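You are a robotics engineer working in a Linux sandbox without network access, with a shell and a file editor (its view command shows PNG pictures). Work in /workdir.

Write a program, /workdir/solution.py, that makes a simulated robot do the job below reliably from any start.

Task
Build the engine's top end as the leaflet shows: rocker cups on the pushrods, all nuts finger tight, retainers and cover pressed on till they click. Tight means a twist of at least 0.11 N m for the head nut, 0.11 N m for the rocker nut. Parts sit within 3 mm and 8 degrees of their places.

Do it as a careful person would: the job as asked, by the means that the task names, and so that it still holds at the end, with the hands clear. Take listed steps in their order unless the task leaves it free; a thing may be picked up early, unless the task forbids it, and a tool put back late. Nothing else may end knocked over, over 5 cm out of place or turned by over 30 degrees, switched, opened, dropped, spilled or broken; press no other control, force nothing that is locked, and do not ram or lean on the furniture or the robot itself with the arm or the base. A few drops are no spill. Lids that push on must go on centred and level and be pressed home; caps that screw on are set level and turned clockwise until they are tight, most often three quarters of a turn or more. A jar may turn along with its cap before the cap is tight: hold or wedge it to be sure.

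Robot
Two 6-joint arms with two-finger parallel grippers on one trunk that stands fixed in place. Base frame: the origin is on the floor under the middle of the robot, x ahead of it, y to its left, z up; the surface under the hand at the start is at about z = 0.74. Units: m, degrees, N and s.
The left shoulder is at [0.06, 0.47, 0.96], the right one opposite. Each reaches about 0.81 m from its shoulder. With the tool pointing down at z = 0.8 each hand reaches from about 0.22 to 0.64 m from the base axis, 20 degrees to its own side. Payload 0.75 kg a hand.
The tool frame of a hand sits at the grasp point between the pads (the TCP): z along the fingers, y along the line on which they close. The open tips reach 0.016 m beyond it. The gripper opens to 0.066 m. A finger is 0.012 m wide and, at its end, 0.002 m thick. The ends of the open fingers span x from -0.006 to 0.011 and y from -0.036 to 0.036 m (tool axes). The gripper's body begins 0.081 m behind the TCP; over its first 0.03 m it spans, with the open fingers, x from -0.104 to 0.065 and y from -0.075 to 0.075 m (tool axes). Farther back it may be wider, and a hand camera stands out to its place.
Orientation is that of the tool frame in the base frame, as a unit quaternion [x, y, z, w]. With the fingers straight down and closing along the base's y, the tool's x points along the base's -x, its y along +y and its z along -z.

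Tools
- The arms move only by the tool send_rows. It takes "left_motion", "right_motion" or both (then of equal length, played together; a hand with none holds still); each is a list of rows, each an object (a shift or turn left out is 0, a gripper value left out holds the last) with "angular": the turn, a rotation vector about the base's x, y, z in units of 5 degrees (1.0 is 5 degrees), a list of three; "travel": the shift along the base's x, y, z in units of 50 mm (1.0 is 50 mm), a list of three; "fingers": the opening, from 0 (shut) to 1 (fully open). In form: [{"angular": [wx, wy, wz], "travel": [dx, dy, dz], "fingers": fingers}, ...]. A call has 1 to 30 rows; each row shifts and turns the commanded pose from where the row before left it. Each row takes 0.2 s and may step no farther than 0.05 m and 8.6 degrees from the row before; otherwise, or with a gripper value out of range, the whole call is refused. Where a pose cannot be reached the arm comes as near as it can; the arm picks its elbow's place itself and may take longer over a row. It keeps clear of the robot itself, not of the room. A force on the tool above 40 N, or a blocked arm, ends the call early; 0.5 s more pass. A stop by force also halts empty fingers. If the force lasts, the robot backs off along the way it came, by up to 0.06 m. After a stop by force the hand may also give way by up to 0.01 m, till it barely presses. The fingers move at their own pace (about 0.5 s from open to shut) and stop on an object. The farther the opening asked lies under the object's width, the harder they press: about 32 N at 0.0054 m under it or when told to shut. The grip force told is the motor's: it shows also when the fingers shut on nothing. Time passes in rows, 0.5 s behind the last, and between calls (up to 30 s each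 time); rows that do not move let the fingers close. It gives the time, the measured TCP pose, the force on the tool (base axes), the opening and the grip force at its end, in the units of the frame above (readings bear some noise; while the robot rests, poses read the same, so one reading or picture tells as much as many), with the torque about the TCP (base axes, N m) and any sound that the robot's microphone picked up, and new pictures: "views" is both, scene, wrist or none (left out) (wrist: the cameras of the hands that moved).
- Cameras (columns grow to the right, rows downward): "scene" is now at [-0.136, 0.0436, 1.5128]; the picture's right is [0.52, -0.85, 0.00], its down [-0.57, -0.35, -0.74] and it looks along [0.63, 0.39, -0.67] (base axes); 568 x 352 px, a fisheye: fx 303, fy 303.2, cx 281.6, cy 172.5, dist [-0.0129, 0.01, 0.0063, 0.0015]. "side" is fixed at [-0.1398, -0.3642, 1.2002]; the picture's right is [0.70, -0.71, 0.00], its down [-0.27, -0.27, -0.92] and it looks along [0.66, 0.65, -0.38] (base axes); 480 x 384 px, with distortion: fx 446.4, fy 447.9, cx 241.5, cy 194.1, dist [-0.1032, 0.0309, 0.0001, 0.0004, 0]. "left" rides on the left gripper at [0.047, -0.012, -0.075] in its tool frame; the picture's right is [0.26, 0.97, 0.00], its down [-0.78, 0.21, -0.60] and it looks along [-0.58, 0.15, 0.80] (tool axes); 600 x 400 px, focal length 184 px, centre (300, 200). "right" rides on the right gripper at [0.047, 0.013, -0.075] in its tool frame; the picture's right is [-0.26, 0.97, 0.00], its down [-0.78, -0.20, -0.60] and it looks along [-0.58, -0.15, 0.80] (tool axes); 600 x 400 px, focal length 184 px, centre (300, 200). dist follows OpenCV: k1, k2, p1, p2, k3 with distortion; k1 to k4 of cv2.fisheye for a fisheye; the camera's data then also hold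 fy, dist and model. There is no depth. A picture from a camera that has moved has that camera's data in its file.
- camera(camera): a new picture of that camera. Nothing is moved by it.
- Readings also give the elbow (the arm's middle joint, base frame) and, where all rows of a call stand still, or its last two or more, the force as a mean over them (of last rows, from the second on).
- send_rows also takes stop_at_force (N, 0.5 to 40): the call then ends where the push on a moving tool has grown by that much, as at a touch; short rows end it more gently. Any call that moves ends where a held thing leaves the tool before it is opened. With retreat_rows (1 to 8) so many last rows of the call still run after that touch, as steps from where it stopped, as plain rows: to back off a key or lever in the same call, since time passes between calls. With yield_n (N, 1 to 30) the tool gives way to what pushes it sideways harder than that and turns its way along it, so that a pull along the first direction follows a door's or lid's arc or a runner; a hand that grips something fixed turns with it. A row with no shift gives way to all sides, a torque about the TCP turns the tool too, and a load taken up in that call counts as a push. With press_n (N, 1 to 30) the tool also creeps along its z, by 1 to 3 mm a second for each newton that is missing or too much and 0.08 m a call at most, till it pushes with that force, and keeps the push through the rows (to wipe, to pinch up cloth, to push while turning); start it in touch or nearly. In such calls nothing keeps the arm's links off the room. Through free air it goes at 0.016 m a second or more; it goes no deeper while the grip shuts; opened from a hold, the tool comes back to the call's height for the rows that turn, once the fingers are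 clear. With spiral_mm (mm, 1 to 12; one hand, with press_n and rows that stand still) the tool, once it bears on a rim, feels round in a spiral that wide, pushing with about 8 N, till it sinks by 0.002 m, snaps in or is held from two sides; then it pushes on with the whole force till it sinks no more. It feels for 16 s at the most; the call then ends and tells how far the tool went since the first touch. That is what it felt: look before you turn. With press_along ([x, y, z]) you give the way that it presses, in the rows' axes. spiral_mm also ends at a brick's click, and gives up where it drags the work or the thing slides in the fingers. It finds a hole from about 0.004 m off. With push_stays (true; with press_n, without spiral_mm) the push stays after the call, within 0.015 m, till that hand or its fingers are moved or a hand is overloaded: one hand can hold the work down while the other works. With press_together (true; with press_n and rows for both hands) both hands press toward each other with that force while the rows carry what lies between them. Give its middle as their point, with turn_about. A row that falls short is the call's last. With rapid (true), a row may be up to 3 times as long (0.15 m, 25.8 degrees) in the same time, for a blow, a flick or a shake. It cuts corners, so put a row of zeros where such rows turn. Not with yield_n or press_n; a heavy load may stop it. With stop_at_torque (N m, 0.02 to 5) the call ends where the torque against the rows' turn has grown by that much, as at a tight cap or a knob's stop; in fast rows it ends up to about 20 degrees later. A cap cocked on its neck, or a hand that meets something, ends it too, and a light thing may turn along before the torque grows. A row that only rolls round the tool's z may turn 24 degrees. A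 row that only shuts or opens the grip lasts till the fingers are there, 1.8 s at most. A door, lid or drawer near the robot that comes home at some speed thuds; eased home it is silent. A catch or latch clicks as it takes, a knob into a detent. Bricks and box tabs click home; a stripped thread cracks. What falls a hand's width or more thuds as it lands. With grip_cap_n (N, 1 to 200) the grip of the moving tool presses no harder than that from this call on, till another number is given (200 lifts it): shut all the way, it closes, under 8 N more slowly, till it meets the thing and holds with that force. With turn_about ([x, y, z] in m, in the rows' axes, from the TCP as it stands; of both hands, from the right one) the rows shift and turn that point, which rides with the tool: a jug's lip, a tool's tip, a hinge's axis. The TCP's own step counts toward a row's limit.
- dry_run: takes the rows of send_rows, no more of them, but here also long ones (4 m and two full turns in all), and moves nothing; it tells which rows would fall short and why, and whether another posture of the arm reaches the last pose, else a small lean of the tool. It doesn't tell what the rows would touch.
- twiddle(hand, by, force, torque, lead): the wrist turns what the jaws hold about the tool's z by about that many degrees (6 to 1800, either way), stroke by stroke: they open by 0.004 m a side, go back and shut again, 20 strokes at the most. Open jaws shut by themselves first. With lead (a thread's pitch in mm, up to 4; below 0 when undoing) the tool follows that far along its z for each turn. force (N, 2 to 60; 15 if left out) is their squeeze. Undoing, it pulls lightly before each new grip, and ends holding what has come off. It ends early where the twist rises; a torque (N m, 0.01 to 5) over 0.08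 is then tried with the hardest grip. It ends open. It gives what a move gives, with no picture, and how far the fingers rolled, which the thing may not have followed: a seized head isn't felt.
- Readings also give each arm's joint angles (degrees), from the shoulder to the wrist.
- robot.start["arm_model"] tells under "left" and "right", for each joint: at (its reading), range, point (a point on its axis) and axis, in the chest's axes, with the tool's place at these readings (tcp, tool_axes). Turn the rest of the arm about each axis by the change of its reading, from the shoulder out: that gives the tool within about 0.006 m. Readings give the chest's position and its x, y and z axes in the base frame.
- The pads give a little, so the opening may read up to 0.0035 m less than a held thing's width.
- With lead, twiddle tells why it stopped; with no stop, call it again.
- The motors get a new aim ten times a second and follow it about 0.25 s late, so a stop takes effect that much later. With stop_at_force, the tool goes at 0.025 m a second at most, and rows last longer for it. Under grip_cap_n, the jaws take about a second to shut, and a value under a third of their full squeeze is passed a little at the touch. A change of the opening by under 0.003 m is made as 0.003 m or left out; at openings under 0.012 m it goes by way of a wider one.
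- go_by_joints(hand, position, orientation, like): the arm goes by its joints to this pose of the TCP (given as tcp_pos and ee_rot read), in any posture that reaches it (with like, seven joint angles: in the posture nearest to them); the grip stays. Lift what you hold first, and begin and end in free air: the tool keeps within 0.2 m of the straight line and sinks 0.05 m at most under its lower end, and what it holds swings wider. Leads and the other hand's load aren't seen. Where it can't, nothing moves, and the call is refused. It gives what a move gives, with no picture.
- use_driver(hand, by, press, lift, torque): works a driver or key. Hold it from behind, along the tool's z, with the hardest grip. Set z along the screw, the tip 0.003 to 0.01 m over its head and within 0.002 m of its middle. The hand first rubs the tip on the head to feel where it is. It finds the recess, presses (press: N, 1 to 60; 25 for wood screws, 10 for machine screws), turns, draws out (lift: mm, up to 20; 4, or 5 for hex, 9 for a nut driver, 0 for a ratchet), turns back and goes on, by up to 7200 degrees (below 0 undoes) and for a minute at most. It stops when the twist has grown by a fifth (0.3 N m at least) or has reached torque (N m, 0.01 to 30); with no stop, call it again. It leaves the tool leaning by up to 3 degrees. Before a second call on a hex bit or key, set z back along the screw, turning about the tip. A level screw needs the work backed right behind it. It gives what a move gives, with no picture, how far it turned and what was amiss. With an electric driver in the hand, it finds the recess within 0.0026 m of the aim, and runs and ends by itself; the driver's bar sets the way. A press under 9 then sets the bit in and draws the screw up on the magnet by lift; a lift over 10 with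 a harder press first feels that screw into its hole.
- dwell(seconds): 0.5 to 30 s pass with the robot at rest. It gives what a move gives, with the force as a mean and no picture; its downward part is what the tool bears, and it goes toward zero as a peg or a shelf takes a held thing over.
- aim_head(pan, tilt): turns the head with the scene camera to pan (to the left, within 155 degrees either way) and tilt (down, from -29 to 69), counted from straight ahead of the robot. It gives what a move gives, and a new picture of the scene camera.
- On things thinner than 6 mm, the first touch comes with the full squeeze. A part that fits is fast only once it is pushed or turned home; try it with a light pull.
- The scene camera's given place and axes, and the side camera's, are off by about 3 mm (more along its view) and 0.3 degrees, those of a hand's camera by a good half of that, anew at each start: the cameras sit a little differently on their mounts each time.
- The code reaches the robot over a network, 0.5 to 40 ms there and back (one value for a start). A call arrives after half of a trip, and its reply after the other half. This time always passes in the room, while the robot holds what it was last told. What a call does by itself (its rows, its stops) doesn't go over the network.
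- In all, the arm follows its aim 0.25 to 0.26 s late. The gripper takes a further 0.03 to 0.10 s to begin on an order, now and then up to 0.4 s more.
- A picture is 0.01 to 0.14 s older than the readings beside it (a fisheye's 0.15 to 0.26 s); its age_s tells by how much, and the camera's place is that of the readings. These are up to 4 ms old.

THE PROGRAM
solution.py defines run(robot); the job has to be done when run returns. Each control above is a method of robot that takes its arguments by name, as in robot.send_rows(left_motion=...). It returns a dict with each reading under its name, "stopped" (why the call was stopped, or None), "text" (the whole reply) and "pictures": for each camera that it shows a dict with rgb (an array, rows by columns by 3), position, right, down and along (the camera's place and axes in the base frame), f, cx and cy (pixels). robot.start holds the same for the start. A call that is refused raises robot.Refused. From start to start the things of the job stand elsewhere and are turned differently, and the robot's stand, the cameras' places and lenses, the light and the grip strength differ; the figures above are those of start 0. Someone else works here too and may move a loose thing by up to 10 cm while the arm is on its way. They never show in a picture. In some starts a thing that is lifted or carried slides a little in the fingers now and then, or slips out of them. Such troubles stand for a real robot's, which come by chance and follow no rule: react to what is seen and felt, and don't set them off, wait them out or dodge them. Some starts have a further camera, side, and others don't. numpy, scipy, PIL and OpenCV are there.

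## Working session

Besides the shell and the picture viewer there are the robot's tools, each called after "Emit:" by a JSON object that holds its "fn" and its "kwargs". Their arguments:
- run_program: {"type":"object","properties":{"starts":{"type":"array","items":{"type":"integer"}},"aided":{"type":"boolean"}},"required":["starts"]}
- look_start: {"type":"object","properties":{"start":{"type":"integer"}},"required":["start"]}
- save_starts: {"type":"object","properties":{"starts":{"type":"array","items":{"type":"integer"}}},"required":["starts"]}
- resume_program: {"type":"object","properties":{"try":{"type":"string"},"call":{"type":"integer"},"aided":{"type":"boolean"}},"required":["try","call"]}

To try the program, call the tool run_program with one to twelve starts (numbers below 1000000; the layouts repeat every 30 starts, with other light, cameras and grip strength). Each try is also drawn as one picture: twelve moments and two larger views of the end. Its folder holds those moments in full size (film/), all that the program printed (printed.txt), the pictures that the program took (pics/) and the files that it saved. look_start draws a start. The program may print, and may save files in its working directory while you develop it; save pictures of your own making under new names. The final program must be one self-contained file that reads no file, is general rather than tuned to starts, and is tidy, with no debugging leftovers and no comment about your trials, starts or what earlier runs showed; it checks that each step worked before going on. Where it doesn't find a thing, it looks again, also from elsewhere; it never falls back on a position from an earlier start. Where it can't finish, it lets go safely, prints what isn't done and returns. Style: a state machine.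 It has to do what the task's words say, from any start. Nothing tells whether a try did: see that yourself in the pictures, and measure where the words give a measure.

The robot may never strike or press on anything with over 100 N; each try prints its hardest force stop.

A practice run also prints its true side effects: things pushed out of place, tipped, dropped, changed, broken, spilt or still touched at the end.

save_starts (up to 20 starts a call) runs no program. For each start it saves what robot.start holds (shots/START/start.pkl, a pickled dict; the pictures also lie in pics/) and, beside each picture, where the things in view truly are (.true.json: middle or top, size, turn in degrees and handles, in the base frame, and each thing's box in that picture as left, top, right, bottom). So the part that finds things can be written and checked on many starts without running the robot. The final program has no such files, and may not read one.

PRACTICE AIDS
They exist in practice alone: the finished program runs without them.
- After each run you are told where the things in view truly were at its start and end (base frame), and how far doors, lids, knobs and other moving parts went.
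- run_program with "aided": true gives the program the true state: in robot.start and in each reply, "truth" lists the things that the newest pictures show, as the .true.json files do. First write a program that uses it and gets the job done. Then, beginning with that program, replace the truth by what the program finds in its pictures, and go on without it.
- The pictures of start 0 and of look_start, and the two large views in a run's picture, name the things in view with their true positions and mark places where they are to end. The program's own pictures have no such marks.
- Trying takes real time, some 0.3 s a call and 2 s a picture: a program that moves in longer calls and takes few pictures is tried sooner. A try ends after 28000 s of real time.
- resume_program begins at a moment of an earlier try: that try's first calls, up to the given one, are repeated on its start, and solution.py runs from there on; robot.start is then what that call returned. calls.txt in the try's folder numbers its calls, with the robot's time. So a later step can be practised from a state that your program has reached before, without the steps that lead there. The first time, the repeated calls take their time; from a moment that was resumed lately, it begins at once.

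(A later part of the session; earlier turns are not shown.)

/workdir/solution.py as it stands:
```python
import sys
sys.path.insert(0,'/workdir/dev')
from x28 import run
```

Emit:
{"fn": "run_program", "kwargs": {"starts": [146,154,155,156,157,158], "aided": true}}

```text
start 146: the program ran to its end; ended at 1084 s after 257 calls; force stops 0; side effects: none; picture: runs/076_start146/film.png
truly, at the start (base frame, m): locating dowel middle [0.464, 0.19, 0.76], turned -64.0 degrees; locating dowel middle [0.487, 0.145, 0.76], turned -64.0 degrees; copper head gasket middle [0.317, 0.504, 0.755], turned -110.0 degrees; cylinder head middle [0.504, 0.586, 0.784], turned -94.0 degrees; valve spring middle [0.411, 0.163, 0.761], turned -64.0 degrees; engine pushrod middle [0.517, 0.082, 0.805], turned -64.0 degrees; rocker arm middle [0.434, 0.052, 0.757], turned -64.0 degrees; valve spring middle [0.433, 0.118, 0.761], turned -64.0 degrees; engine pushrod middle [0.542, 0.033, 0.805], turned -64.0 degrees; rocker arm middle [0.454, 0.012, 0.757], turned -64.0 degrees; head nut middle [0.303, 0.11, 0.761], turned -64.0 degrees; head nut middle [0.329, 0.058, 0.761], turned -64.0 degrees; head nut middle [0.354, 0.006, 0.761], turned -64.0 degrees; head nut middle [0.38, -0.046, 0.761], turned -64.0 degrees; spring retainer middle [0.357, 0.137, 0.754], turned -64.0 degrees; rocker nut middle [0.498, -0.014, 0.757], turned -64.0 degrees
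truly, at the end (base frame, m): locating dowel middle [0.445, 0.394, 0.824], turned -73.0 degrees; locating dowel middle [0.445, 0.286, 0.824], turned -39.0 degrees; copper head gasket middle [0.454, 0.34, 0.823], turned 90.0 degrees; cylinder head middle [0.504, 0.586, 0.784], turned -94.0 degrees; valve spring middle [0.41, 0.163, 0.761], turned -64.0 degrees; engine pushrod middle [0.517, 0.082, 0.805], turned -64.0 degrees; rocker arm middle [0.434, 0.052, 0.757], turned -64.0 degrees; valve spring middle [0.433, 0.119, 0.761], turned -64.0 degrees; engine pushrod middle [0.542, 0.033, 0.805], turned -64.0 degrees; rocker arm middle [0.454, 0.012, 0.757], turned -64.0 degrees; head nut middle [0.303, 0.11, 0.761], turned -64.0 degrees; head nut middle [0.328, 0.058, 0.761], turned -64.0 degrees; head nut middle [0.354, 0.006, 0.761], turned -64.0 degrees; head nut middle [0.38, -0.046, 0.761], turned -64.0 degrees; spring retainer middle [0.357, 0.137, 0.754], turned -64.0 degrees; rocker nut middle [0.498, -0.013, 0.757], turned -64.0 degrees
ok1 ok1 ok1 
92 low at [-34 -35  -2] carry tries 4 0.82/12 0.82/12 [grasp: the fingers missed] 0.83/11 0.84/11 set 1.00/0
 ok1 
148 low at [-25 -34  -2] carry tries 9 0.84/11 0.83/12 [grasp: the fingers missed] 0.81/11 0.82/12 [grasp: the fingers missed] 0.81/11 0.86/12 [grasp: the fingers missed] 0.81/11 0.84/11 [grasp: the fingers missed] 0.82/11 0.85/11
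 ok1 ok2 done True []

start 154: the program ran to its end; ended at 782 s after 192 calls; force stops 0; side effects: none; picture: runs/076_start154/film.png
truly, at the start (base frame, m): copper head gasket middle [0.322, 0.485, 0.755], turned -121.0 degrees; cylinder head middle [0.529, 0.512, 0.784], turned -83.0 degrees; valve spring middle [0.453, 0.197, 0.761], turned -93.0 degrees; engine pushrod middle [0.507, 0.075, 0.805], turned -93.0 degrees; rocker arm middle [0.419, 0.089, 0.757], turned -93.0 degrees; valve spring middle [0.45, 0.148, 0.761], turned -93.0 degrees; engine pushrod middle [0.504, 0.02, 0.805], turned -93.0 degrees; rocker arm middle [0.417, 0.044, 0.757], turned -93.0 degrees; head nut middle [0.333, 0.204, 0.761], turned -93.0 degrees; head nut middle [0.33, 0.146, 0.761], turned -93.0 degrees; head nut middle [0.327, 0.088, 0.761], turned -93.0 degrees; head nut middle [0.324, 0.03, 0.761], turned -93.0 degrees; spring retainer middle [0.393, 0.201, 0.754], turned -93.0 degrees; rocker nut middle [0.443, 0.001, 0.757], turned -93.0 degrees; spring retainer middle [0.39, 0.151, 0.754], turned -93.0 degrees; rocker nut middle [0.383, 0.004, 0.757], turned -93.0 degrees
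truly, at the end (base frame, m): locating dowel middle [0.445, 0.394, 0.824], turned -121.0 degrees; locating dowel middle [0.445, 0.286, 0.824], turned -57.0 degrees; copper head gasket middle [0.455, 0.34, 0.823], turned -90.0 degrees; cylinder head middle [0.529, 0.512, 0.784], turned -83.0 degrees; valve spring middle [0.452, 0.198, 0.761], turned -93.0 degrees; engine pushrod middle [0.507, 0.075, 0.805], turned -93.0 degrees; rocker arm middle [0.419, 0.089, 0.757], turned -93.0 degrees; valve spring middle [0.45, 0.148, 0.761], turned -93.0 degrees; engine pushrod middle [0.504, 0.02, 0.805], turned -93.0 degrees; rocker arm middle [0.417, 0.044, 0.757], turned -93.0 degrees; head nut middle [0.333, 0.204, 0.761], turned -93.0 degrees; head nut middle [0.33, 0.146, 0.761], turned -93.0 degrees; spring retainer middle [0.393, 0.201, 0.754], turned -93.0 degrees; rocker nut middle [0.443, 0.001, 0.757], turned -93.0 degrees; spring retainer middle [0.39, 0.151, 0.754], turned -93.0 degrees; rocker nut middle [0.383, 0.004, 0.757], turned -93.0 degrees
ok1 ok1 ok1 ok1 ok1 ok2 ok1 ( the fingers) ok1 done True []

start 155: the program ran to its end; ended at 846 s after 236 calls; force stops 0; side effects: none; picture: runs/076_start155/film.png
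truly, at the start (base frame, m): locating dowel middle [0.536, 0.134, 0.76], turned -110.0 degrees; locating dowel middle [0.519, 0.087, 0.76], turned -110.0 degrees; copper head gasket middle [0.295, 0.498, 0.755], turned -93.0 degrees; cylinder head middle [0.499, 0.54, 0.784], turned -83.0 degrees; valve spring middle [0.479, 0.154, 0.761], turned -110.0 degrees; engine pushrod middle [0.495, 0.021, 0.805], turned -110.0 degrees; rocker arm middle [0.415, 0.06, 0.757], turned -110.0 degrees; valve spring middle [0.462, 0.107, 0.761], turned -110.0 degrees; engine pushrod middle [0.477, -0.031, 0.805], turned -110.0 degrees; rocker arm middle [0.4, 0.018, 0.757], turned -110.0 degrees; head nut middle [0.366, 0.194, 0.761], turned -110.0 degrees; head nut middle [0.347, 0.14, 0.761], turned -110.0 degrees; head nut middle [0.327, 0.085, 0.761], turned -110.0 degrees; head nut middle [0.307, 0.031, 0.761], turned -110.0 degrees; spring retainer middle [0.423, 0.174, 0.754], turned -110.0 degrees; rocker nut middle [0.413, -0.032, 0.757], turned -110.0 degrees
truly, at the end (base frame, m): locating dowel middle [0.445, 0.394, 0.824], turned -91.0 degrees; locating dowel middle [0.445, 0.286, 0.824], turned -54.0 degrees; copper head gasket middle [0.455, 0.341, 0.823], turned -90.0 degrees; cylinder head middle [0.499, 0.54, 0.784], turned -83.0 degrees; valve spring middle [0.48, 0.154, 0.761], turned -110.0 degrees; engine pushrod middle [0.496, 0.02, 0.805], turned -110.0 degrees; rocker arm middle [0.416, 0.06, 0.757], turned -110.0 degrees; valve spring middle [0.463, 0.107, 0.761], turned -110.0 degrees; engine pushrod middle [0.477, -0.031, 0.805], turned -110.0 degrees; rocker arm middle [0.401, 0.017, 0.757], turned -110.0 degrees; head nut middle [0.367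, 0.194, 0.761], turned -110.0 degrees; head nut middle [0.347, 0.14, 0.761], turned -110.0 degrees; head nut middle [0.328, 0.085, 0.761], turned -110.0 degrees; head nut middle [0.308, 0.031, 0.761], turned -110.0 degrees; spring retainer middle [0.423, 0.174, 0.754], turned -110.0 degrees; rocker nut middle [0.413, -0.032, 0.757], turned -110.0 degrees
ok1 ok1 ( the fingers) ok1 ok2 ok2 ok2 ok1 ok2 done True []

start 156: the program ran to its end; ended at 766 s after 187 calls; force stops 0; side effects: none; picture: runs/076_start156/film.png
truly, at the start (base frame, m): locating dowel middle [0.557, 0.115, 0.76], turned -110.0 degrees; locating dowel middle [0.541, 0.068, 0.76], turned -110.0 degrees; copper head gasket middle [0.325, 0.543, 0.755], turned -105.0 degrees; cylinder head middle [0.494, 0.54, 0.784], turned -111.0 degrees; valve spring middle [0.501, 0.135, 0.761], turned -110.0 degrees; engine pushrod middle [0.517, 0.002, 0.805], turned -110.0 degrees; rocker arm middle [0.438, 0.041, 0.757], turned -110.0 degrees; valve spring middle [0.484, 0.088, 0.761], turned -110.0 degrees; engine pushrod middle [0.499, -0.05, 0.805], turned -110.0 degrees; rocker arm middle [0.423, -0.001, 0.757], turned -110.0 degrees; head nut middle [0.388, 0.175, 0.761], turned -110.0 degrees; head nut middle [0.368, 0.121, 0.761], turned -110.0 degrees; head nut middle [0.349, 0.066, 0.761], turned -110.0 degrees; head nut middle [0.33, 0.011, 0.761], turned -110.0 degrees; spring retainer middle [0.444, 0.155, 0.754], turned -110.0 degrees; rocker nut middle [0.435, -0.05, 0.757], turned -110.0 degrees
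truly, at the end (base frame, m): locating dowel middle [0.445, 0.394, 0.824], turned -79.0 degrees; locating dowel middle [0.445, 0.286, 0.824], turned -68.0 degrees; copper head gasket middle [0.455, 0.339, 0.823], turned -90.0 degrees; cylinder head middle [0.493, 0.54, 0.784], turned -111.0 degrees; valve spring middle [0.502, 0.135, 0.761], turned -110.0 degrees; engine pushrod middle [0.518, 0.001, 0.805], turned -110.0 degrees; rocker arm middle [0.438, 0.041, 0.757], turned -110.0 degrees; valve spring middle [0.485, 0.088, 0.761], turned -110.0 degrees; engine pushrod middle [0.499, -0.05, 0.805], turned -110.0 degrees; rocker arm middle [0.423, -0.002, 0.757], turned -110.0 degrees; head nut middle [0.389, 0.175, 0.761], turned -110.0 degrees; head nut middle [0.369, 0.121, 0.761], turned -110.0 degrees; head nut middle [0.35, 0.066, 0.761], turned -110.0 degrees; head nut middle [0.33, 0.011, 0.761], turned -110.0 degrees; spring retainer middle [0.446, 0.155, 0.754], turned -110.0 degrees; rocker nut middle [0.435, -0.051, 0.757], turned -110.0 degrees
ok1 ok1 ok1 ok1 ok1 ok2 ok1 ok1 done True []

start 157: the program ran to its end; ended at 1040 s after 256 calls; force stops 0; side effects: none; picture: runs/076_start157/film.png
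truly, at the start (base frame, m): locating dowel middle [0.533, 0.158, 0.76], turned -99.0 degrees; locating dowel middle [0.526, 0.109, 0.76], turned -99.0 degrees; copper head gasket middle [0.311, 0.476, 0.755], turned -107.0 degrees; cylinder head middle [0.518, 0.572, 0.784], turned -63.0 degrees; valve spring middle [0.474, 0.167, 0.761], turned -99.0 degrees; engine pushrod middle [0.515, 0.039, 0.805], turned -99.0 degrees; rocker arm middle [0.43, 0.063, 0.757], turned -99.0 degrees; valve spring middle [0.467, 0.118, 0.761], turned -99.0 degrees; engine pushrod middle [0.507, -0.015, 0.805], turned -99.0 degrees; rocker arm middle [0.423, 0.018, 0.757], turned -99.0 degrees; head nut middle [0.355, 0.185, 0.761], turned -99.0 degrees; head nut middle [0.347, 0.128, 0.761], turned -99.0 degrees; head nut middle [0.338, 0.07, 0.761], turned -99.0 degrees; head nut middle [0.329, 0.013, 0.761], turned -99.0 degrees; spring retainer middle [0.415, 0.176, 0.754], turned -99.0 degrees; rocker nut middle [0.444, -0.028, 0.757], turned -99.0 degrees
truly, at the end (base frame, m): locating dowel middle [0.445, 0.394, 0.824], turned -69.0 degrees; locating dowel middle [0.445, 0.286, 0.824], turned -57.0 degrees; copper head gasket middle [0.455, 0.341, 0.823], turned -90.0 degrees; cylinder head middle [0.518, 0.572, 0.784], turned -63.0 degrees; valve spring middle [0.474, 0.167, 0.761], turned -99.0 degrees; engine pushrod middle [0.515, 0.04, 0.805], turned -99.0 degrees; rocker arm middle [0.429, 0.063, 0.757], turned -99.0 degrees; valve spring middle [0.466, 0.118, 0.761], turned -99.0 degrees; engine pushrod middle [0.507, -0.015, 0.805], turned -99.0 degrees; rocker arm middle [0.423, 0.018, 0.757], turned -99.0 degrees; head nut middle [0.355, 0.185, 0.761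], turned -99.0 degrees; head nut middle [0.346, 0.128, 0.761], turned -99.0 degrees; head nut middle [0.338, 0.071, 0.761], turned -99.0 degrees; head nut middle [0.329, 0.013, 0.761], turned -99.0 degrees; spring retainer middle [0.415, 0.176, 0.754], turned -99.0 degrees; rocker nut middle [0.444, -0.028, 0.757], turned -99.0 degrees
ok1 
73 low at [-28  57  -2] carry tries 3 0.86/10 0.86/10 [grasp: the fingers missed] 0.91/10 0.91/11
 ok1 ok2 
142 way at [ 130 -124   93] carry tries 3 0.35/9 0.24/4 0.87/27 0.55/27 set 0.88/0
 ok1 ok2 ok2 done True []

start 158: the program ran to its end; ended at 961 s after 237 calls; force stops 0; side effects: none; picture: runs/076_start158/film.png
truly, at the start (base frame, m): locating dowel middle [0.486, 0.192, 0.76], turned -79.0 degrees; locating dowel middle [0.495, 0.143, 0.76], turned -79.0 degrees; copper head gasket middle [0.299, 0.494, 0.755], turned -81.0 degrees; cylinder head middle [0.51, 0.551, 0.784], turned -122.0 degrees; valve spring middle [0.427, 0.18, 0.761], turned -79.0 degrees; engine pushrod middle [0.508, 0.074, 0.805], turned -79.0 degrees; rocker arm middle [0.42, 0.067, 0.757], turned -79.0 degrees; valve spring middle [0.436, 0.131, 0.761], turned -79.0 degrees; engine pushrod middle [0.519, 0.02, 0.805], turned -79.0 degrees; rocker arm middle [0.428, 0.023, 0.757], turned -79.0 degrees; head nut middle [0.309, 0.158, 0.761], turned -79.0 degrees; head nut middle [0.32, 0.101, 0.761], turned -79.0 degrees; head nut middle [0.331, 0.044, 0.761], turned -79.0 degrees; head nut middle [0.342, -0.013, 0.761], turned -79.0 degrees; spring retainer middle [0.368, 0.169, 0.754], turned -79.0 degrees; rocker nut middle [0.464, -0.013, 0.757], turned -79.0 degrees
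truly, at the end (base frame, m): locating dowel middle [0.445, 0.394, 0.824], turned -51.0 degrees; locating dowel middle [0.445, 0.286, 0.824], turned -39.0 degrees; copper head gasket middle [0.456, 0.34, 0.823], turned 90.0 degrees; cylinder head middle [0.51, 0.551, 0.784], turned -122.0 degrees; valve spring middle [0.427, 0.181, 0.761], turned -79.0 degrees; engine pushrod middle [0.508, 0.074, 0.805], turned -79.0 degrees; rocker arm middle [0.42, 0.067, 0.757], turned -79.0 degrees; valve spring middle [0.436, 0.131, 0.761], turned -79.0 degrees; engine pushrod middle [0.519, 0.02, 0.805], turned -79.0 degrees; rocker arm middle [0.428, 0.023, 0.757], turned -79.0 degrees; head nut middle [0.309, 0.158, 0.761], turned -79.0 degrees; head nut middle [0.32, 0.101, 0.761], turned -79.0 degrees; head nut middle [0.331, 0.044, 0.761], turned -79.0 degrees; head nut middle [0.342, -0.013, 0.761], turned -79.0 degrees; spring retainer middle [0.368, 0.169, 0.754], turned -79.0 degrees; rocker nut middle [0.464, -0.013, 0.757], turned -79.0 degrees
ok1 ok2 ok1 ok1 ok1 ok1 
155 low at [-16 -41  -3] carry tries 7 0.74/11 0.77/11 [lift: has left the fingers] 0.75/12 0.78/12 [lift: has left the fingers] 0.74/12 0.77/12 [lift: has left the fingers] 0.75/12 0.78/12
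 ok1 done True []
```

```bash
cd /workdir && ls && ls src dev tmp | head -150 && cat dev/build.py && cat dev/lint.py && python3 dev/lint.py; wc -l src/*
```

```text
dev
pics
runs
shots
solution.py
src
start0
tmp
dev:
__pycache__
ba1.py
ba2.py
ba3.py
build.py
chk.py
crop.py
draw.py
ed.py
ex.py
fin.py
g.py
h.py
kin.py
lg.py
lint.py
mont.py
moved.py
nog.py
ov.py
par.py
plot.py
rec.py
rodfeed.py
rodstat.py
seg.sh
st.py
stub.sh
t1.py
t10.py
t11.py
t12.py
t13.py
t14.py
t15.py
t16.py
t17.py
t18.py
t19.py
t2.py
t20.py
t21.py
t22.py
t23.py
t24.py
t25.py
t26.py
t27.py
t28.py
t29.py
t3.py
t30.py
t31.py
t32.py
t4.py
t5.py
t6.py
t7.py
t8.py
t9.py
tr.py
tw.py
v.py
warn.py
x1.py
x10.py
x11.py
x12.py
x13.py
x14.py
x15.py
x16.py
x17.py
x18.py
x19.py
x2.py
x20.py
x21.py
x22.py
x23.py
x24.py
x25.py
x26.py
x27.py
x28.py
x3.py
x4.py
x5.py
x6.py
x7.py
x8.py
x9.py

src:
a_math.py
b_shape.py
c_parts.py
d_vision.py
e_arm.py
f_world.py
g_find.py
h_hand.py
i_survey.py
j_plan.py
k_work.py

tmp:
A.npy
all.py
arg
end072.png
geo.py
l.txt
lay.pkl
m.png
m1.png
p1.pkl
p2.pkl
r_1.png
r_2.png
r_33.png
r_34.png
r_6.png
r_9.png
rods.pkl
solution_v2.py
src_057
src_bak1
src_before_drop
src_v2
import glob,re,sys
parts=[open(f).read().strip('\n') for f in sorted(glob.glob('/workdir/src/*.py'))]
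open(sys.argv[1] if len(sys.argv)>1 else '/workdir/solution.py','w').write('\n\n\n'.join(parts)+'\n')
import ast,builtins,glob,symtable,collections
src=''.join(open(f).read()+'\n\n' for f in sorted(glob.glob('/workdir/src/*.py')))
t=ast.parse(src);top=symtable.symtable(src,'s','exec');defined={s.get_name() for s in top.get_symbols() if s.is_assigned() or s.is_imported() or s.is_namespace()}|set(dir(builtins))
used=set()
def walk(tb):
    for s in tb.get_symbols():
        if s.is_referenced() and (s.is_global() or tb is top):
            used.add(s.get_name())
            if s.get_name() not in defined: print('undefined',s.get_name(),tb.get_name())
        if tb.get_type()=='function' and s.is_assigned() and not s.is_referenced() and s.get_name()!='_' and not any(c.lookup(s.get_name()) for c in tb.get_children() if s.get_name() in c.get_identifiers()): print('unused local',s.get_name(),tb.get_name())
    for c in tb.get_children(): walk(c)
walk(top)
print('unused globals',defined-used-set(dir(builtins)))
st=set();ld=collections.Counter()
for n in ast.walk(t):
    if isinstance(n,ast.Attribute): (st.add(n.attr) if isinstance(n.ctx,ast.Store) else ld.update([n.attr]))
    if isinstance(n,ast.ClassDef): st|={f.name for f in n.body if isinstance(f,ast.FunctionDef)}
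import numpy as np,cv2,math
from scipy.spatial.transform import Rotation
known=set().union(*[dir(x) for x in(np,np.ndarray,np.linalg,cv2,math,Rotation,list,dict,str,set)])
print('unknown attrs',[a for a in ld if a not in st and a not in known])
strs={n.value for n in ast.walk(t) if isinstance(n,ast.Constant) and isinstance(n.value,str)}
print('unused attrs',[a for a in st if a not in ld and a not in strs and not a.startswith('__')])
print('long lines',[i+1 for i,l in enumerate(src.split('\n')) if len(l)>150], len(src.split('\n')))
unused local axes slack
unused local origin slack
unused local side rod
unused local a skin
unused local x skin
unused local y skin
unused local r skin
undefined self top
undefined points top
undefined best top
undefined pose top
undefined half top
undefined inside top
undefined r top
unused local points without
unused local directions without
unused local tint tints
unused local total tints
unused local axis roll
unused local back screens
unused local swing allow_slip
unused local place find_from_afar
unused local room usable
unused local points usable
unused local sizes usable
unused local hull find_kit
unused local toward aimed_at
unused local target aimed_at
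unused local place find_again
unused local yaw find_again
unused local points stance_cost
unused local sizes stance_cost
unused local others open_spots
unused local world carry
unused local hover carry
unused globals {'run'}
unknown attrs ['product', 'start', 'Refused', 'send_rows', 'go_by_joints', 'query', 'aim_head']
unused attrs []
long lines [1369] 2518
   117 src/a_math.py
   147 src/b_shape.py
   244 src/c_parts.py
   244 src/d_vision.py
   204 src/e_arm.py
   291 src/f_world.py
   144 src/g_find.py
   187 src/h_hand.py
   145 src/i_survey.py
   189 src/j_plan.py
   583 src/k_work.py
  2495 total
```

```bash
cd /workdir && cat src/a_math.py src/b_shape.py src/c_parts.py
```

```text
"""Builds the engine's top end with the left arm, part by part in the leaflet's order.

The head's camera finds the block, the tray and the big parts. From then on each picture of the hand's camera is matched
against the edges of all known things, and one filter keeps track of their poses and of the errors of the arm's readings.
Builder, at the end of the file, is the state machine:

    survey > next > approach > grasp > lift > carry > insert [> press] > release > check > next ... > finish > report
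                                                    > start_nut > screw ... > tighten > check

A step that goes wrong leads to recover, search, regrip or find_block, and in the last resort to give_up.
"""
import copy
import itertools
import math

import cv2
import numpy as np
from scipy.spatial import cKDTree
from scipy.spatial.transform import Rotation

# ------------------------------------------------------------------ poses (mm, radians)

DEG = math.pi / 180
UP = np.array([0.0, 0.0, 1.0])
norm = np.linalg.norm


def unit(v):
    return np.asarray(v, float) / (norm(v) + 1e-12)


def spin(vector):
    return cv2.Rodrigues(np.asarray(vector, float))[0]


def spin_vector(matrix):
    return Rotation.from_matrix(matrix).as_rotvec()


def swing(a, b, most=math.pi):
    """The shortest turn that takes the direction a to b, or by at most an angle toward it."""
    axis = np.cross(a, b)
    return spin(unit(axis) * min(most, math.atan2(norm(axis), np.dot(a, b))))


def frame(origin=(0, 0, 0), axes=np.eye(3)):
    pose = np.eye(4)
    pose[:3, :3], pose[:3, 3] = axes, origin
    return pose


def flat(x=0.0, y=0.0, z=0.0, yaw=0.0):
    return frame((x, y, z), spin((0, 0, yaw)))


def inverse(pose):
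    return frame(-pose[:3, :3].T @ pose[:3, 3], pose[:3, :3].T)


def carry(pose, points):
    return np.asarray(points, float) @ pose[:3, :3].T + pose[:3, 3]


def heading(pose):
    return math.atan2(pose[1, 0], pose[0, 0])


def facing(tool):
    """The heading toward which the hand's camera looks."""
    return math.atan2(-tool[0, 1], tool[1, 1])


def wrap(angle, period=2 * math.pi):
    return (angle + period / 2) % period - period / 2


def difference(pose, other):
    """The shift and the turn, in the outer frame, that lead from other to pose."""
    return np.r_[pose[:3, 3] - other[:3, 3], spin_vector(pose[:3, :3] @ other[:3, :3].T)]


def nudged(pose, change):
    return frame(pose[:3, 3] + change[:3], spin(change[3:]) @ pose[:3, :3])


def lean(pose):
    return math.acos(min(1.0, max(-1.0, pose[2, 2])))


def adjoint(pose):
    """Turns a motion given in a body's own frame into the same motion in the outer frame."""
    (x, y, z), axes = pose[:3, 3], pose[:3, :3]
    result = np.zeros((6, 6))
    result[:3, :3] = result[3:, 3:] = axes
    result[:3, 3:] = np.array([[0, -z, y], [z, 0, -x], [-y, x, 0]]) @ axes
    return result


def raised(pose, height):
    return frame(pose[:3, 3] + height * UP, pose[:3, :3])


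def slack(shift, turn, about=np.eye(4)):
    """Columns of one-sigma motions of a body: shifts (mm) along and turns (degrees)
    round the axes of the frame `about`, which is given in the body's own frame."""
    axes, origin = about[:3, :3], about[:3, 3]
    columns = [np.r_[axes[:, i] * s, 0, 0, 0] for i, s in enumerate(np.broadcast_to(shift, 3)) if s]
    columns += [np.r_[np.cross(origin, axes[:, i]), axes[:, i]] * t * DEG
                for i, t in enumerate(np.broadcast_to(turn, 3)) if t]
    return np.array(columns).T


def moved(pose, motion):
    """The pose after a small motion given in the body's own frame."""
    half = spin(motion[3:] / 2)
    return pose @ frame(half @ motion[:3], half @ half)


# ------------------------------------------------------------------ shapes


class Shape:
    """What a camera can see of a thing (edges, outlines of upright cylinders) and the room it fills."""

    def __init__(self):
        self.edges = np.zeros((0, 7))      # point, direction, length
        self.outlines = np.zeros((0, 6))   # point on the axis, radius, side, length
        self.balls = np.zeros((0, 4))      # middle, radius
        self.boxes = []                    # pose, half sizes
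        self.cylinders = []                # x, y, radius, bottom, top

    def line(self, a, b, step=3.0):
        a, b = np.array(a, float), np.array(b, float)
        length = norm(b - a)
        n = int(length / step + 0.63) or 1
        points = a + np.outer((np.arange(n) + 0.5) / n, b - a)
        self.edges = np.r_[self.edges, np.c_[points, np.tile(np.r_[unit(b - a), length / n], (n, 1))]]
        return self

    def path(self, corners, z, step=3.0):
        for a, b in zip(corners, list(corners[1:]) + [corners[0]]):
            self.line((*a, z), (*b, z), step)
        return self

    def rectangle(self, x0, x1, y0, y1, z, step=3.0):
        return self.path([(x0, y0), (x1, y0), (x1, y1), (x0, y1)], z, step)

    def ring(self, x, y, z, r, n=14):
        a = (np.arange(n) + 0.5) * 2 * math.pi / n
        c, s = np.cos(a), np.sin(a)
        self.edges = np.r_[self.edges, np.c_[x + r * c, y + r * s, z + 0 * a, -s, c, 0 * a, 0 * a + 2 * math.pi * r / n]]
        return self

    def solid(self, x0, x1, y0, y1, z0, z1):
        self.boxes.append((flat((x0 + x1) / 2, (y0 + y1) / 2, (z0 + z1) / 2), np.array([x1 - x0, y1 - y0, z1 - z0]) / 2))
        return self

    def box(self, x0, x1, y0, y1, z0, z1, step=3.0, foot=True):
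        self.solid(x0, x1, y0, y1, z0, z1).rectangle(x0, x1, y0, y1, z1, step)
        if foot:
            self.rectangle(x0, x1, y0, y1, z0, step)
        if z1 - z0 > 12:
            for x in (x0, x1):
                for y in (y0, y1):
                    self.line((x, y, z0), (x, y, z1), step)
        return self

    def rod(self, x, y, r, z0, z1, top=True, foot=False, step=2.0):
        self.cylinders.append((x, y, r, z0, z1))
        n = int((z1 - z0) / step + 0.63) or 1
        for side in (-1, 1):
            rows = [(x, y, z0 + (i + 0.5) * (z1 - z0) / n, r, side, (z1 - z0) / n) for i in range(n)]
            self.outlines = np.r_[self.outlines, rows]
        for z, wanted in ((z1, top), (z0, foot)):
            if wanted:
                self.ring(x, y, z, r, 12 if r < 5.2 else 24)
        return self

    def ball(self, z, r):
        self.balls = np.r_[self.balls, [(0, 0, z, r)]]
        return self

    def add(self, other, pose=np.eye(4), seen=True):
        """Takes in another shape that stands upright at pose."""
        if seen:
            e, o = other.edges, other.outlines
            self.edges = np.r_[self.edges, np.c_[carry(pose, e[:, :3]), e[:, 3:6] @ pose[:3, :3].T, e[:, 6]]]
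            self.outlines = np.r_[self.outlines, np.c_[carry(pose, o[:, :3]), o[:, 3:]]]
            self.balls = np.r_[self.balls, np.c_[carry(pose, other.balls[:, :3]), other.balls[:, 3]]]
        self.boxes += [(pose @ p, h) for p, h in other.boxes]
        for x, y, r, z0, z1 in other.cylinders:
            x, y, z = carry(pose, (x, y, z0))
            self.cylinders.append((x, y, r, z, z + z1 - z0))
        return self

    def contour(self, eye):
        """Points, directions and lengths of all edges and outlines, as seen from eye."""
        o = self.outlines
        away = eye[:2] - o[:, :2]
        far = np.maximum(norm(away, axis=1), 1e-6)
        angle = np.arctan2(away[:, 1], away[:, 0]) + o[:, 4] * np.arccos(np.minimum(o[:, 3] / far, 1))
        points = o[:, :3] + o[:, 3:4] * np.c_[np.cos(angle), np.sin(angle), 0 * angle]
        rows = [self.edges, np.c_[points, np.tile(UP, (len(o), 1)), o[:, 5] * (far > 1.3 * o[:, 3])]]
        for *middle, r in self.balls:
            axes = np.linalg.svd([eye - middle])[2]
            rim = Shape().ring(0, 0, 0, r, 16).edges
            rows.append(np.c_[middle + rim[:, :2] @ axes[1:], rim[:, 3:5] @ axes[1:], 2 * rim[:, 6]])
        rows = np.concatenate(rows)
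        return rows[:, :3], rows[:, 3:6], rows[:, 6]

    def hides(self, eye, points, grow=-0.3):
        """Which of the points lie behind this shape, seen from eye."""
        hidden = np.zeros(len(points), bool)
        for pose, half in self.boxes:
            start = (eye - pose[:3, 3]) @ pose[:3, :3]
            ray = (points - eye) @ pose[:3, :3] + 1e-9
            a, b = (-half - grow - start) / ray, (half + grow - start) / ray
            enter, leave = np.minimum(a, b).max(1), np.maximum(a, b).min(1)
            hidden |= (enter < leave) & (enter < 1) & (leave > 0)
        if self.cylinders:
            x, y, r, z0, z1 = np.array(self.cylinders).T
            ray = (points - eye)[:, :, None] + 1e-9
            dx, dy = eye[0] - x, eye[1] - y
            aa = ray[:, 0] ** 2 + ray[:, 1] ** 2
            bb = (ray[:, 0] * dx + ray[:, 1] * dy) / aa
            root = np.sqrt(np.maximum(bb ** 2 - (dx ** 2 + dy ** 2 - (r + grow) ** 2) / aa, 0))
            a, b = (z0 - grow - eye[2]) / ray[:, 2], (z1 + grow - eye[2]) / ray[:, 2]
            enter, leave = np.maximum(-bb - root, np.minimum(a, b)), np.minimum(-bb + root, np.maximum(a, b))
            hidden |= ((enter < leave) & (enter < 1) & (leave > 0)).any(1)
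        return hidden

    def skin(self):
        """Points on the edges of its solids."""
        points = [np.zeros((0, 3))]
        for pose, half in self.boxes:
            grid = np.stack(np.meshgrid(*[np.linspace(-h, h, int(h / 8) + 2) for h in half]), -1).reshape(-1, 3)
            points.append(carry(pose, grid[(abs(grid) > half - 1e-6).sum(1) >= 2]))
        a = np.arange(8) * math.pi / 4
        for x, y, r, z0, z1 in self.cylinders:
            points += [np.c_[x + r * np.cos(a), y + r * np.sin(a), 0 * a + z] for z in np.linspace(z0, z1, int((z1 - z0) / 15) + 2)]
        return np.concatenate(points)

    def top(self, points):
        """The height of the shape over each point; far below where it is not over it."""
        best = np.full(len(points), -1e6)
        for pose, half in self.boxes:
            inside = (abs((points - pose[:3, 3]) @ pose[:3, :2]) < half[:2]).all(1)
            best[inside] = np.maximum(best[inside], pose[2, 3] + half[2])
        for x, y, r, _, z in self.cylinders:
            inside = np.hypot(points[:, 0] - x, points[:, 1] - y) < r
            best[inside] = np.maximum(best[inside], z)
        return best

    def distance(self, points):
        """How far each point is from the shape; below zero inside it."""
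        best = np.full(len(points), 1e6)
        for pose, half in self.boxes:
            d = abs((points - pose[:3, 3]) @ pose[:3, :3]) - half
            best = np.minimum(best, norm(np.maximum(d, 0), axis=1) + np.minimum(d.max(1), 0))
        for x, y, r, z0, z1 in self.cylinders:
            d = np.c_[np.hypot(points[:, 0] - x, points[:, 1] - y) - r, abs(points[:, 2] - (z0 + z1) / 2) - (z1 - z0) / 2]
            best = np.minimum(best, norm(np.maximum(d, 0), axis=1) + np.minimum(d.max(1), 0))
        return best

# ------------------------------------------------------------------ the kit
# The engine's parts share their axes: x along the long side, y toward the pushrods, z up from the part's foot.

TABLE = 740.0
STUDS = [(-54, -43), (54, 43), (54, -43), (-54, 43)]
DOWEL_HOLES = [(-54, -10), (54, -10)]
VALVES = [(-21.2, -24.2), (21.2, -24.2)]
ROCKER_STUDS = [(-21.2, 0), (21.2, 0)]
PUSHROD_HOLES = [(-21.1, 26.3), (21.1, 26.3)]
LANDS = [(90, 39.5), (0, 34.5), (180, 34.5), (270, 9.5)]    # of the gasket: bearing from the middle of its bore, and width
DECK = 82.0
STUD = 41.2
HEAD = 30.3


def hexagon(radius):
    return [(radius * math.cos(i * math.pi / 3), radius * math.sin(i * math.pi / 3)) for i in range(6)]


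def block_shape():
    """Its origin lies on the deck."""
    shape = Shape().solid(-62, 62, -52, 52, -75, 0).rectangle(-62, 62, -52, 52, 0, 4).ring(0, -15, 0, 28.1, 40)
    shape.solid(-68.9, 68.9, -57.8, 57.8, -63, -9.5).rectangle(-68.9, 68.9, -57.8, 57.8, -9.5, 4)
    shape.solid(-88.8, 88.8, -74.2, 74.2, -DECK, -74.9).rectangle(-88.8, 88.8, -74.2, 74.2, -74.9, 5)
    for x, y in STUDS:
        shape.rod(x, y, 3.6, 0, STUD).ring(math.copysign(79.3, x), math.copysign(64.3, y), -69.9, 4.7)
    for x, y in DOWEL_HOLES:
        shape.ring(x, y, 0, 5.2)
    for x, y in PUSHROD_HOLES:
        shape.ring(x, y, 0, 3.7)
    return shape


def gasket_shape():
    shape = Shape().rectangle(-62, 62, -52, 52, 2).ring(0, -15, 2, 27.5, 40)
    shape.solid(-62, 62, 12.5, 52, 0, 2).solid(-62, 62, -52, -42.5, 0, 2)
    shape.solid(-62, -27.5, -52, 52, 0, 2).solid(27.5, 62, -52, 52, 0, 2)
    for holes, radius in ((STUDS, 4.7), (DOWEL_HOLES, 5.4), (PUSHROD_HOLES, 4.95)):
        for x, y in holes:
            shape.ring(x, y, 2, radius)
    return shape


def head_shape():
    top = Shape().solid(-69, 69, -58, 58, -HEAD + 2, -0.5).rectangle(-69, 69, -58, 58, -0.5, 4)
    top.solid(-62, 62, -52, 52, -HEAD, 0).solid(-11, 11, -66, -57, -27, -5)
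    top.solid(-34.3, 34.3, -41, 41, 0, 5.4).rectangle(-34.3, 34.3, -41, 41, 5.4).box(-28.1, 28.1, -8, 8, 5.4, 24.2, foot=False)
    for holes, z, radius in ((STUDS, 0.3, 4.75), (DOWEL_HOLES, 0.3, 5.45), (PUSHROD_HOLES, 5.5, 3.7)):
        for x, y in holes:
            top.ring(x, y, z, radius)
    for x, y in ROCKER_STUDS:
        top.rod(x, y, 6.05, 24.2, 41.8).rod(x, y, 2.9, 41.8, 57.9)
    for x, y in VALVES:
        top.rod(x, y, 6.2, 5.4, 12.6, foot=True).rod(x, y, 2.85, 12.6, 37.5)
    return Shape().add(top, flat(z=HEAD))


def nut_shape(radius, bore, height, flange=0.0):
    shape = Shape().path(hexagon(radius), height, 2).path(hexagon(bore), height, 2)
    shape.cylinders.append((0, 0, radius * 0.87, 0, height))
    for x, y in hexagon(radius):
        shape.line((x, y, 2 if flange else 0), (x, y, height), 2)
    if flange:
        shape.cylinders.append((0, 0, flange, 0, 1))
    return shape.ring(0, 0, 0.8, flange, 20) if flange else shape.path(hexagon(radius), 0, 2)


def rocker_shape():
    shape = Shape().rod(0, 0, 7.45, 2.5, 12, foot=True).rod(0, 25.1, 7.4, 0, 12, foot=True).ring(0, 25.1, 15, 3.9)
    shape.ring(0, 0, 12, 3.15).ring(0, 0, 2.5, 3.15).ring(0, 25.1, 0, 3.7)
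    for side in (-1, 1):
        for z in (2.7, 12):
            shape.line((side * 6.4, -6, z), (side * 3.5, -30.9, z), 2).line((side * 6.4, 6, z), (side * 6.1, 21, z), 2)
        shape.line((side * 3.5, -30.9, 1), (side * 3.5, -30.9, 12), 2).line((side * 3.3, -30, 0), (side * 3.3, -22, 0), 2)
    shape.line((-3.5, -30.9, 12), (3.5, -30.9, 12), 2)
    shape.cylinders.append((0, 25.1, 3.9, 0, 15))
    return shape.solid(-3.5, 3.5, -30.9, -22, 0, 12).solid(-4.3, 4.3, -23, 0, 2.7, 12).solid(-6.1, 6.1, -7, 25, 2.7, 12)


def rod_shape(*sections):
    shape = Shape().ball(3, 2.9).ball(107, 2.9)
    for z0, z1 in sections:
        shape.rod(0, 0, 2.9, z0, z1, top=False, step=3)
    return shape


def tray_shape():
    """Its origin lies on the board, in the middle of the row of head nuts."""
    shape = Shape().rectangle(-120.6, 126.5, -29.4, 207, 0, 6).solid(-120.6, 126.5, -29.4, 207, -10, 0)
    for x in (-87, -37):
        shape.ring(x, 180, 7, 5.3).ring(x, 120, 5, 5)
    for x in (33, 88):
        shape.ring(x, 180, 34.7, 3.6)
    return shape.box(8, 113, 159.7, 200, 0, 34.7, 4).box(-111.8, -12, 159.4, 197, 0, 7, 4, foot=False)


def leaflet_shape():
    """Its origin lies in the middle of the lower edge; it leans back toward y."""
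    shape = Shape()
    corners = [(-210, 0, 0), (210, 0, 0), (210, 145, 262), (-210, 145, 262)]
    for a, b in zip(corners, corners[1:] + corners[:1]):
        shape.line(a, b, 8)
    shape.boxes.append((frame((0, 75, 129), spin((math.atan2(262, 145), 0, 0))), np.array([210, 150, 0.5])))
    return shape.solid(-210, 210, 0, 190, 0, 0.5)


def disc(radius, z, inner=0.0):
    """Points spread over a level disc or ring."""
    i = np.arange(24)
    r = np.sqrt(inner ** 2 + (radius ** 2 - inner ** 2) * (i + 0.5) / 24)
    return np.c_[r * np.cos(2.4 * i), r * np.sin(2.4 * i), 0 * r + z]


def resting(skin, up):
    """The pose of a shape that lies on level ground, its middle over the origin, with a direction of its own upward."""
    axes = swing(up, UP)
    points = skin @ axes.T
    return frame(-np.r_[(points.min(0) + points.max(0))[:2] / 2, points[:, 2].min()], axes)


SIDE = (0.0, 1.0, 0.0)


class Kind:
    """A sort of thing: how it looks, and how the fingers take it."""

    def __init__(self, name, shape, height, period=None, rest=0.0, tints=(), width=0.0, closings=None,
                 at=(0.0, 0.0), low=0.0, pinch=(3.3, 15.0), spare=12.0, force=200, tilt=0, weight=0.0, pitch=0.0, clicks=False,
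                 rise=30.0, ups=(UP,), even=False, topple=18):
        self.name, self.shape, self.height = name, shape, height
        self.skin = shape.skin()
        self.size = np.ptp(self.skin, axis=0).max()
        self.middle = (self.skin.min(0) + self.skin.max(0)) / 2
        self.period = period and period * DEG    # the turn after which it looks the same; None if it is round
        self.keyed = (period or 0) >= 180        # it goes on one way round only
        self.rest = rest                         # height of its origin over the table, where it is laid out
        self.tints = tints                       # colour, points that show it, weight
        self.width = width                       # between the pads
        self.closings = closings                 # headings of the line on which the fingers close; None for any
        self.at = np.array([*at, 0.0])           # the middle of the grip, seen from above
        self.low = low                           # how far over its origin the fingertips stay
        self.pinch = np.array([pinch[0], 0.0, pinch[1]])    # the point of the tool that comes over or on that middle
        self.spare = spare                       # the fingers come this much wider than the part
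        self.force = force
        self.tilt = tilt                         # the best lean of the hand, in degrees
        self.weight = weight
        self.rise = rise                         # that frees it from what it stands in
        self.pitch = pitch                       # of its thread
        self.clicks = clicks                     # it is pressed on till it clicks
        self.plain = not (pitch or clicks)       # it is only set in its place
        self.rests = [resting(self.skin, up) for up in ups]    # the ways in which it may come to lie
        self.even = even                         # its two ends are alike
        self.topple = topple * DEG               # let go at this lean from a way of lying, it still settles into it
        self.over_end = frame((0, 0, height), np.diag([1.0, -1.0, -1.0]))


BLOCK = Kind("block", block_shape(), STUD, 360, DECK, [("metal", disc(50, 0), 1), ("blue", disc(95, -75, 70), 4)])
TRAY = Kind("tray", tray_shape(), 35, 360, 10, [("wood", disc(115, 0), 1)], at=(3, 89))
LEAFLET = Kind("leaflet", leaflet_shape(), 262, 360, 0, [("paper", disc(60, 40) * (2.5, 0.3, 1), 1)])
PLINTH = Kind("robot", Shape().solid(-150, 172, -700, 700, 760, 836).rod(60, 470, 100, 836, 960), 0)
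STAND = Kind("stand", Shape().solid(-45, -31, -52, 52, -14, 0).solid(31, 45, -52, 52, -14, 0).solid(-45, 45, -7, 7, -14, -11), 0, 180, 14)
GASKET = Kind("gasket", gasket_shape(), 2, 360, 14, [("copper", disc(55, 2), 1)],
              39.5, range(0, 360, 90), low=-3.5, pinch=(3.0, 12.0), spare=9.0, force=14)
CYLINDER_HEAD = Kind("head", head_shape(), 89, 360, 0, [("metal", disc(60, HEAD), 1), ("table", disc(110, 0, 90), 0.5)],
                     55.5, (0, 180), (0, -1.5), HEAD + 8, (3.3, 12.0), 11.0, tilt=32, weight=7.0)
COVER = Kind("cover", Shape().box(-38, 38, -44, 44, 0, 74).rod(0, 0, 14, 74, 88.8, foot=True), 88.8, 180, 0,
             [("red", disc(40, 55), 1)], 28, low=75.5, pinch=(2.0, 10.0), spare=16.0, clicks=True, ups=(UP, SIDE, (1, 0, 0)))
DOWEL = Kind("dowel", Shape().rod(0, 0, 4.9, 0.6, 19.2, top=False, foot=True).ring(0, 0, 20, 4.25, 16), 20, width=10, low=11,
             ups=(UP, SIDE), even=True, topple=12)
HEAD_NUT = Kind("head nut", nut_shape(7.35, 4.85, 22, 8.55), 22, 60, width=13, closings=range(30, 360, 60), low=7, pinch=(0.0, 8.0),
                pitch=1.25, ups=(UP, (0, 1, -0.1)))
SPRING = Kind("spring", Shape().rod(0, 0, 9.5, 1, 22.4, foot=True).ring(0, 0, 22.4, 7.7, 20), 22, width=19.5, low=9, pinch=(2.5, 10.0),
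              ups=(UP, SIDE), even=True)
RETAINER = Kind("retainer", Shape().rod(0, 0, 9.9, 0, 7.8, foot=True).ring(0, 0, 7.8, 3.5), 8, width=19.8, low=3.0, clicks=True,
                ups=(UP, SIDE), even=True, topple=36)
PUSHROD = Kind("pushrod", rod_shape((3, 107)), 110, width=6, low=85, pinch=(3.0, 7.0), spare=14.0, rise=50.0, ups=(SIDE,), even=True, topple=45)
ROCKER = Kind("rocker", rocker_shape(), 15, 360, width=14.9, closings=(0, 180), low=2.5, pinch=(3.0, 12.0), spare=11.0,
              ups=(UP, (1, 0, 0), (-1, 0, 0), (0, 0.06, -1)), topple=36)
ROCKER_NUT = Kind("rocker nut", nut_shape(7.95, 3.55, 14), 14, 60, width=13.8, closings=range(30, 360, 60), low=3, pinch=(0.0, 10.0),
                  pitch=1.0, ups=(UP, SIDE), even=True)
COVER_SIDES = [flat(z=37) @ frame(axes=spin((0, angle * DEG, 0))) @ flat(z=-37) for angle in (90, 180, 270)]
ROD_ENDS = rod_shape((3, 21), (98, 107))

TRAY_PLACES = {
    DOWEL: [(-87, 180), (-37, 180)],
    HEAD_NUT: [(-87, 0), (-29, 0), (29, 0), (87, 0)],
    SPRING: [(-87, 120), (-37, 120)],
    RETAINER: [(-87, 60), (-37, 60)],
    PUSHROD: [(33, 180), (88, 180)],
    ROCKER: [(23, 90.7), (68, 90.7)],
    ROCKER_NUT: [(110, 60), (110, 120)],
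}

# ------------------------------------------------------------------ the hand (tool frame)

OPEN = 66.0
TIP = 15.6
TIP_CORNERS = np.array([(-1.5, 0, TIP), (8.2, 0, TIP)])


def finger_section(z):
    """Back and front of a finger at z, and where its inner and outer face lie beyond half the gap."""
    up = TIP - z
    return -1.5 - 0.35 * up, 8.2 + 0.207 * up, 0.094 * up, 2.2 + 0.42 * up


def finger_points(levels):
    sections = [(finger_section(z), z) for z in levels]
    return np.array([(x, y, z) for (back, front, inner, outer), z in sections
                     for x in np.linspace(back, front, 4) for y in (inner, outer)])


FINGER = finger_points((TIP, 12, 8, 4, 0, -5, -10, -16, -22, -29, -36, -44, -55))
KNUCKLE = np.array([(x, y, z) for y in (7, 17, 27) for x, z in
                    ((22, -43), (28, -45), (32, -52), (31, -59), (26, -64), (26, -70), (-27, -70), (-27, -55))], float)
BODY = np.r_[np.mgrid[-104:66:13, -75:76:15, -81:-80].reshape(3, -1).T,
             np.array([(x, y, z) for z in (-110, -150, -190) for x in (-104, -50, 10, 65) for y in (-75, 0, 75)]),
             np.array([(x, y, z) for x, z in ((35, -70), (48, -66), (62, -62), (72, -80)) for y in (-34, -12, 10)])]


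def both_sides(points, gap):
    return [(points + (0, gap / 2, 0)) * (1, side, 1) for side in (-1, 1)]


def hand_points(gap):
    """Points all over the hand, and the room that each of them stands for."""
    points = np.concatenate(both_sides(FINGER, gap) + both_sides(KNUCKLE, gap) + [BODY])
    return points, np.interp(points[:, 2], (-70, -36, 0), (10, 3, 0))


def finger_shape(gap):
    """The edges of the fingers that the hand's camera sees against the room."""
    shape = Shape()
    for side in (-1, 1):
        y = gap / 2
        shape.line((-1.5, side * y, TIP), (8.2, side * y, TIP), 1.5)
        shape.line((-1.5, side * y, TIP), (-19.2, side * (y + 4.75), -35), 2.5)
        shape.line((8.2, side * (y + 2.2), TIP), (16.0, side * (y + 18.05), -22), 2.5)
    return shape


def pointing(yaw, tilt=0.0, roll=0.0):
    """Tool axes with the fingers down, the camera looking toward yaw, and the fingers leaning that way by tilt."""
    return spin(yaw * UP) @ spin((0, -tilt, 0)) @ spin((roll, 0, 0)) @ np.diag([-1.0, 1.0, -1.0])
```

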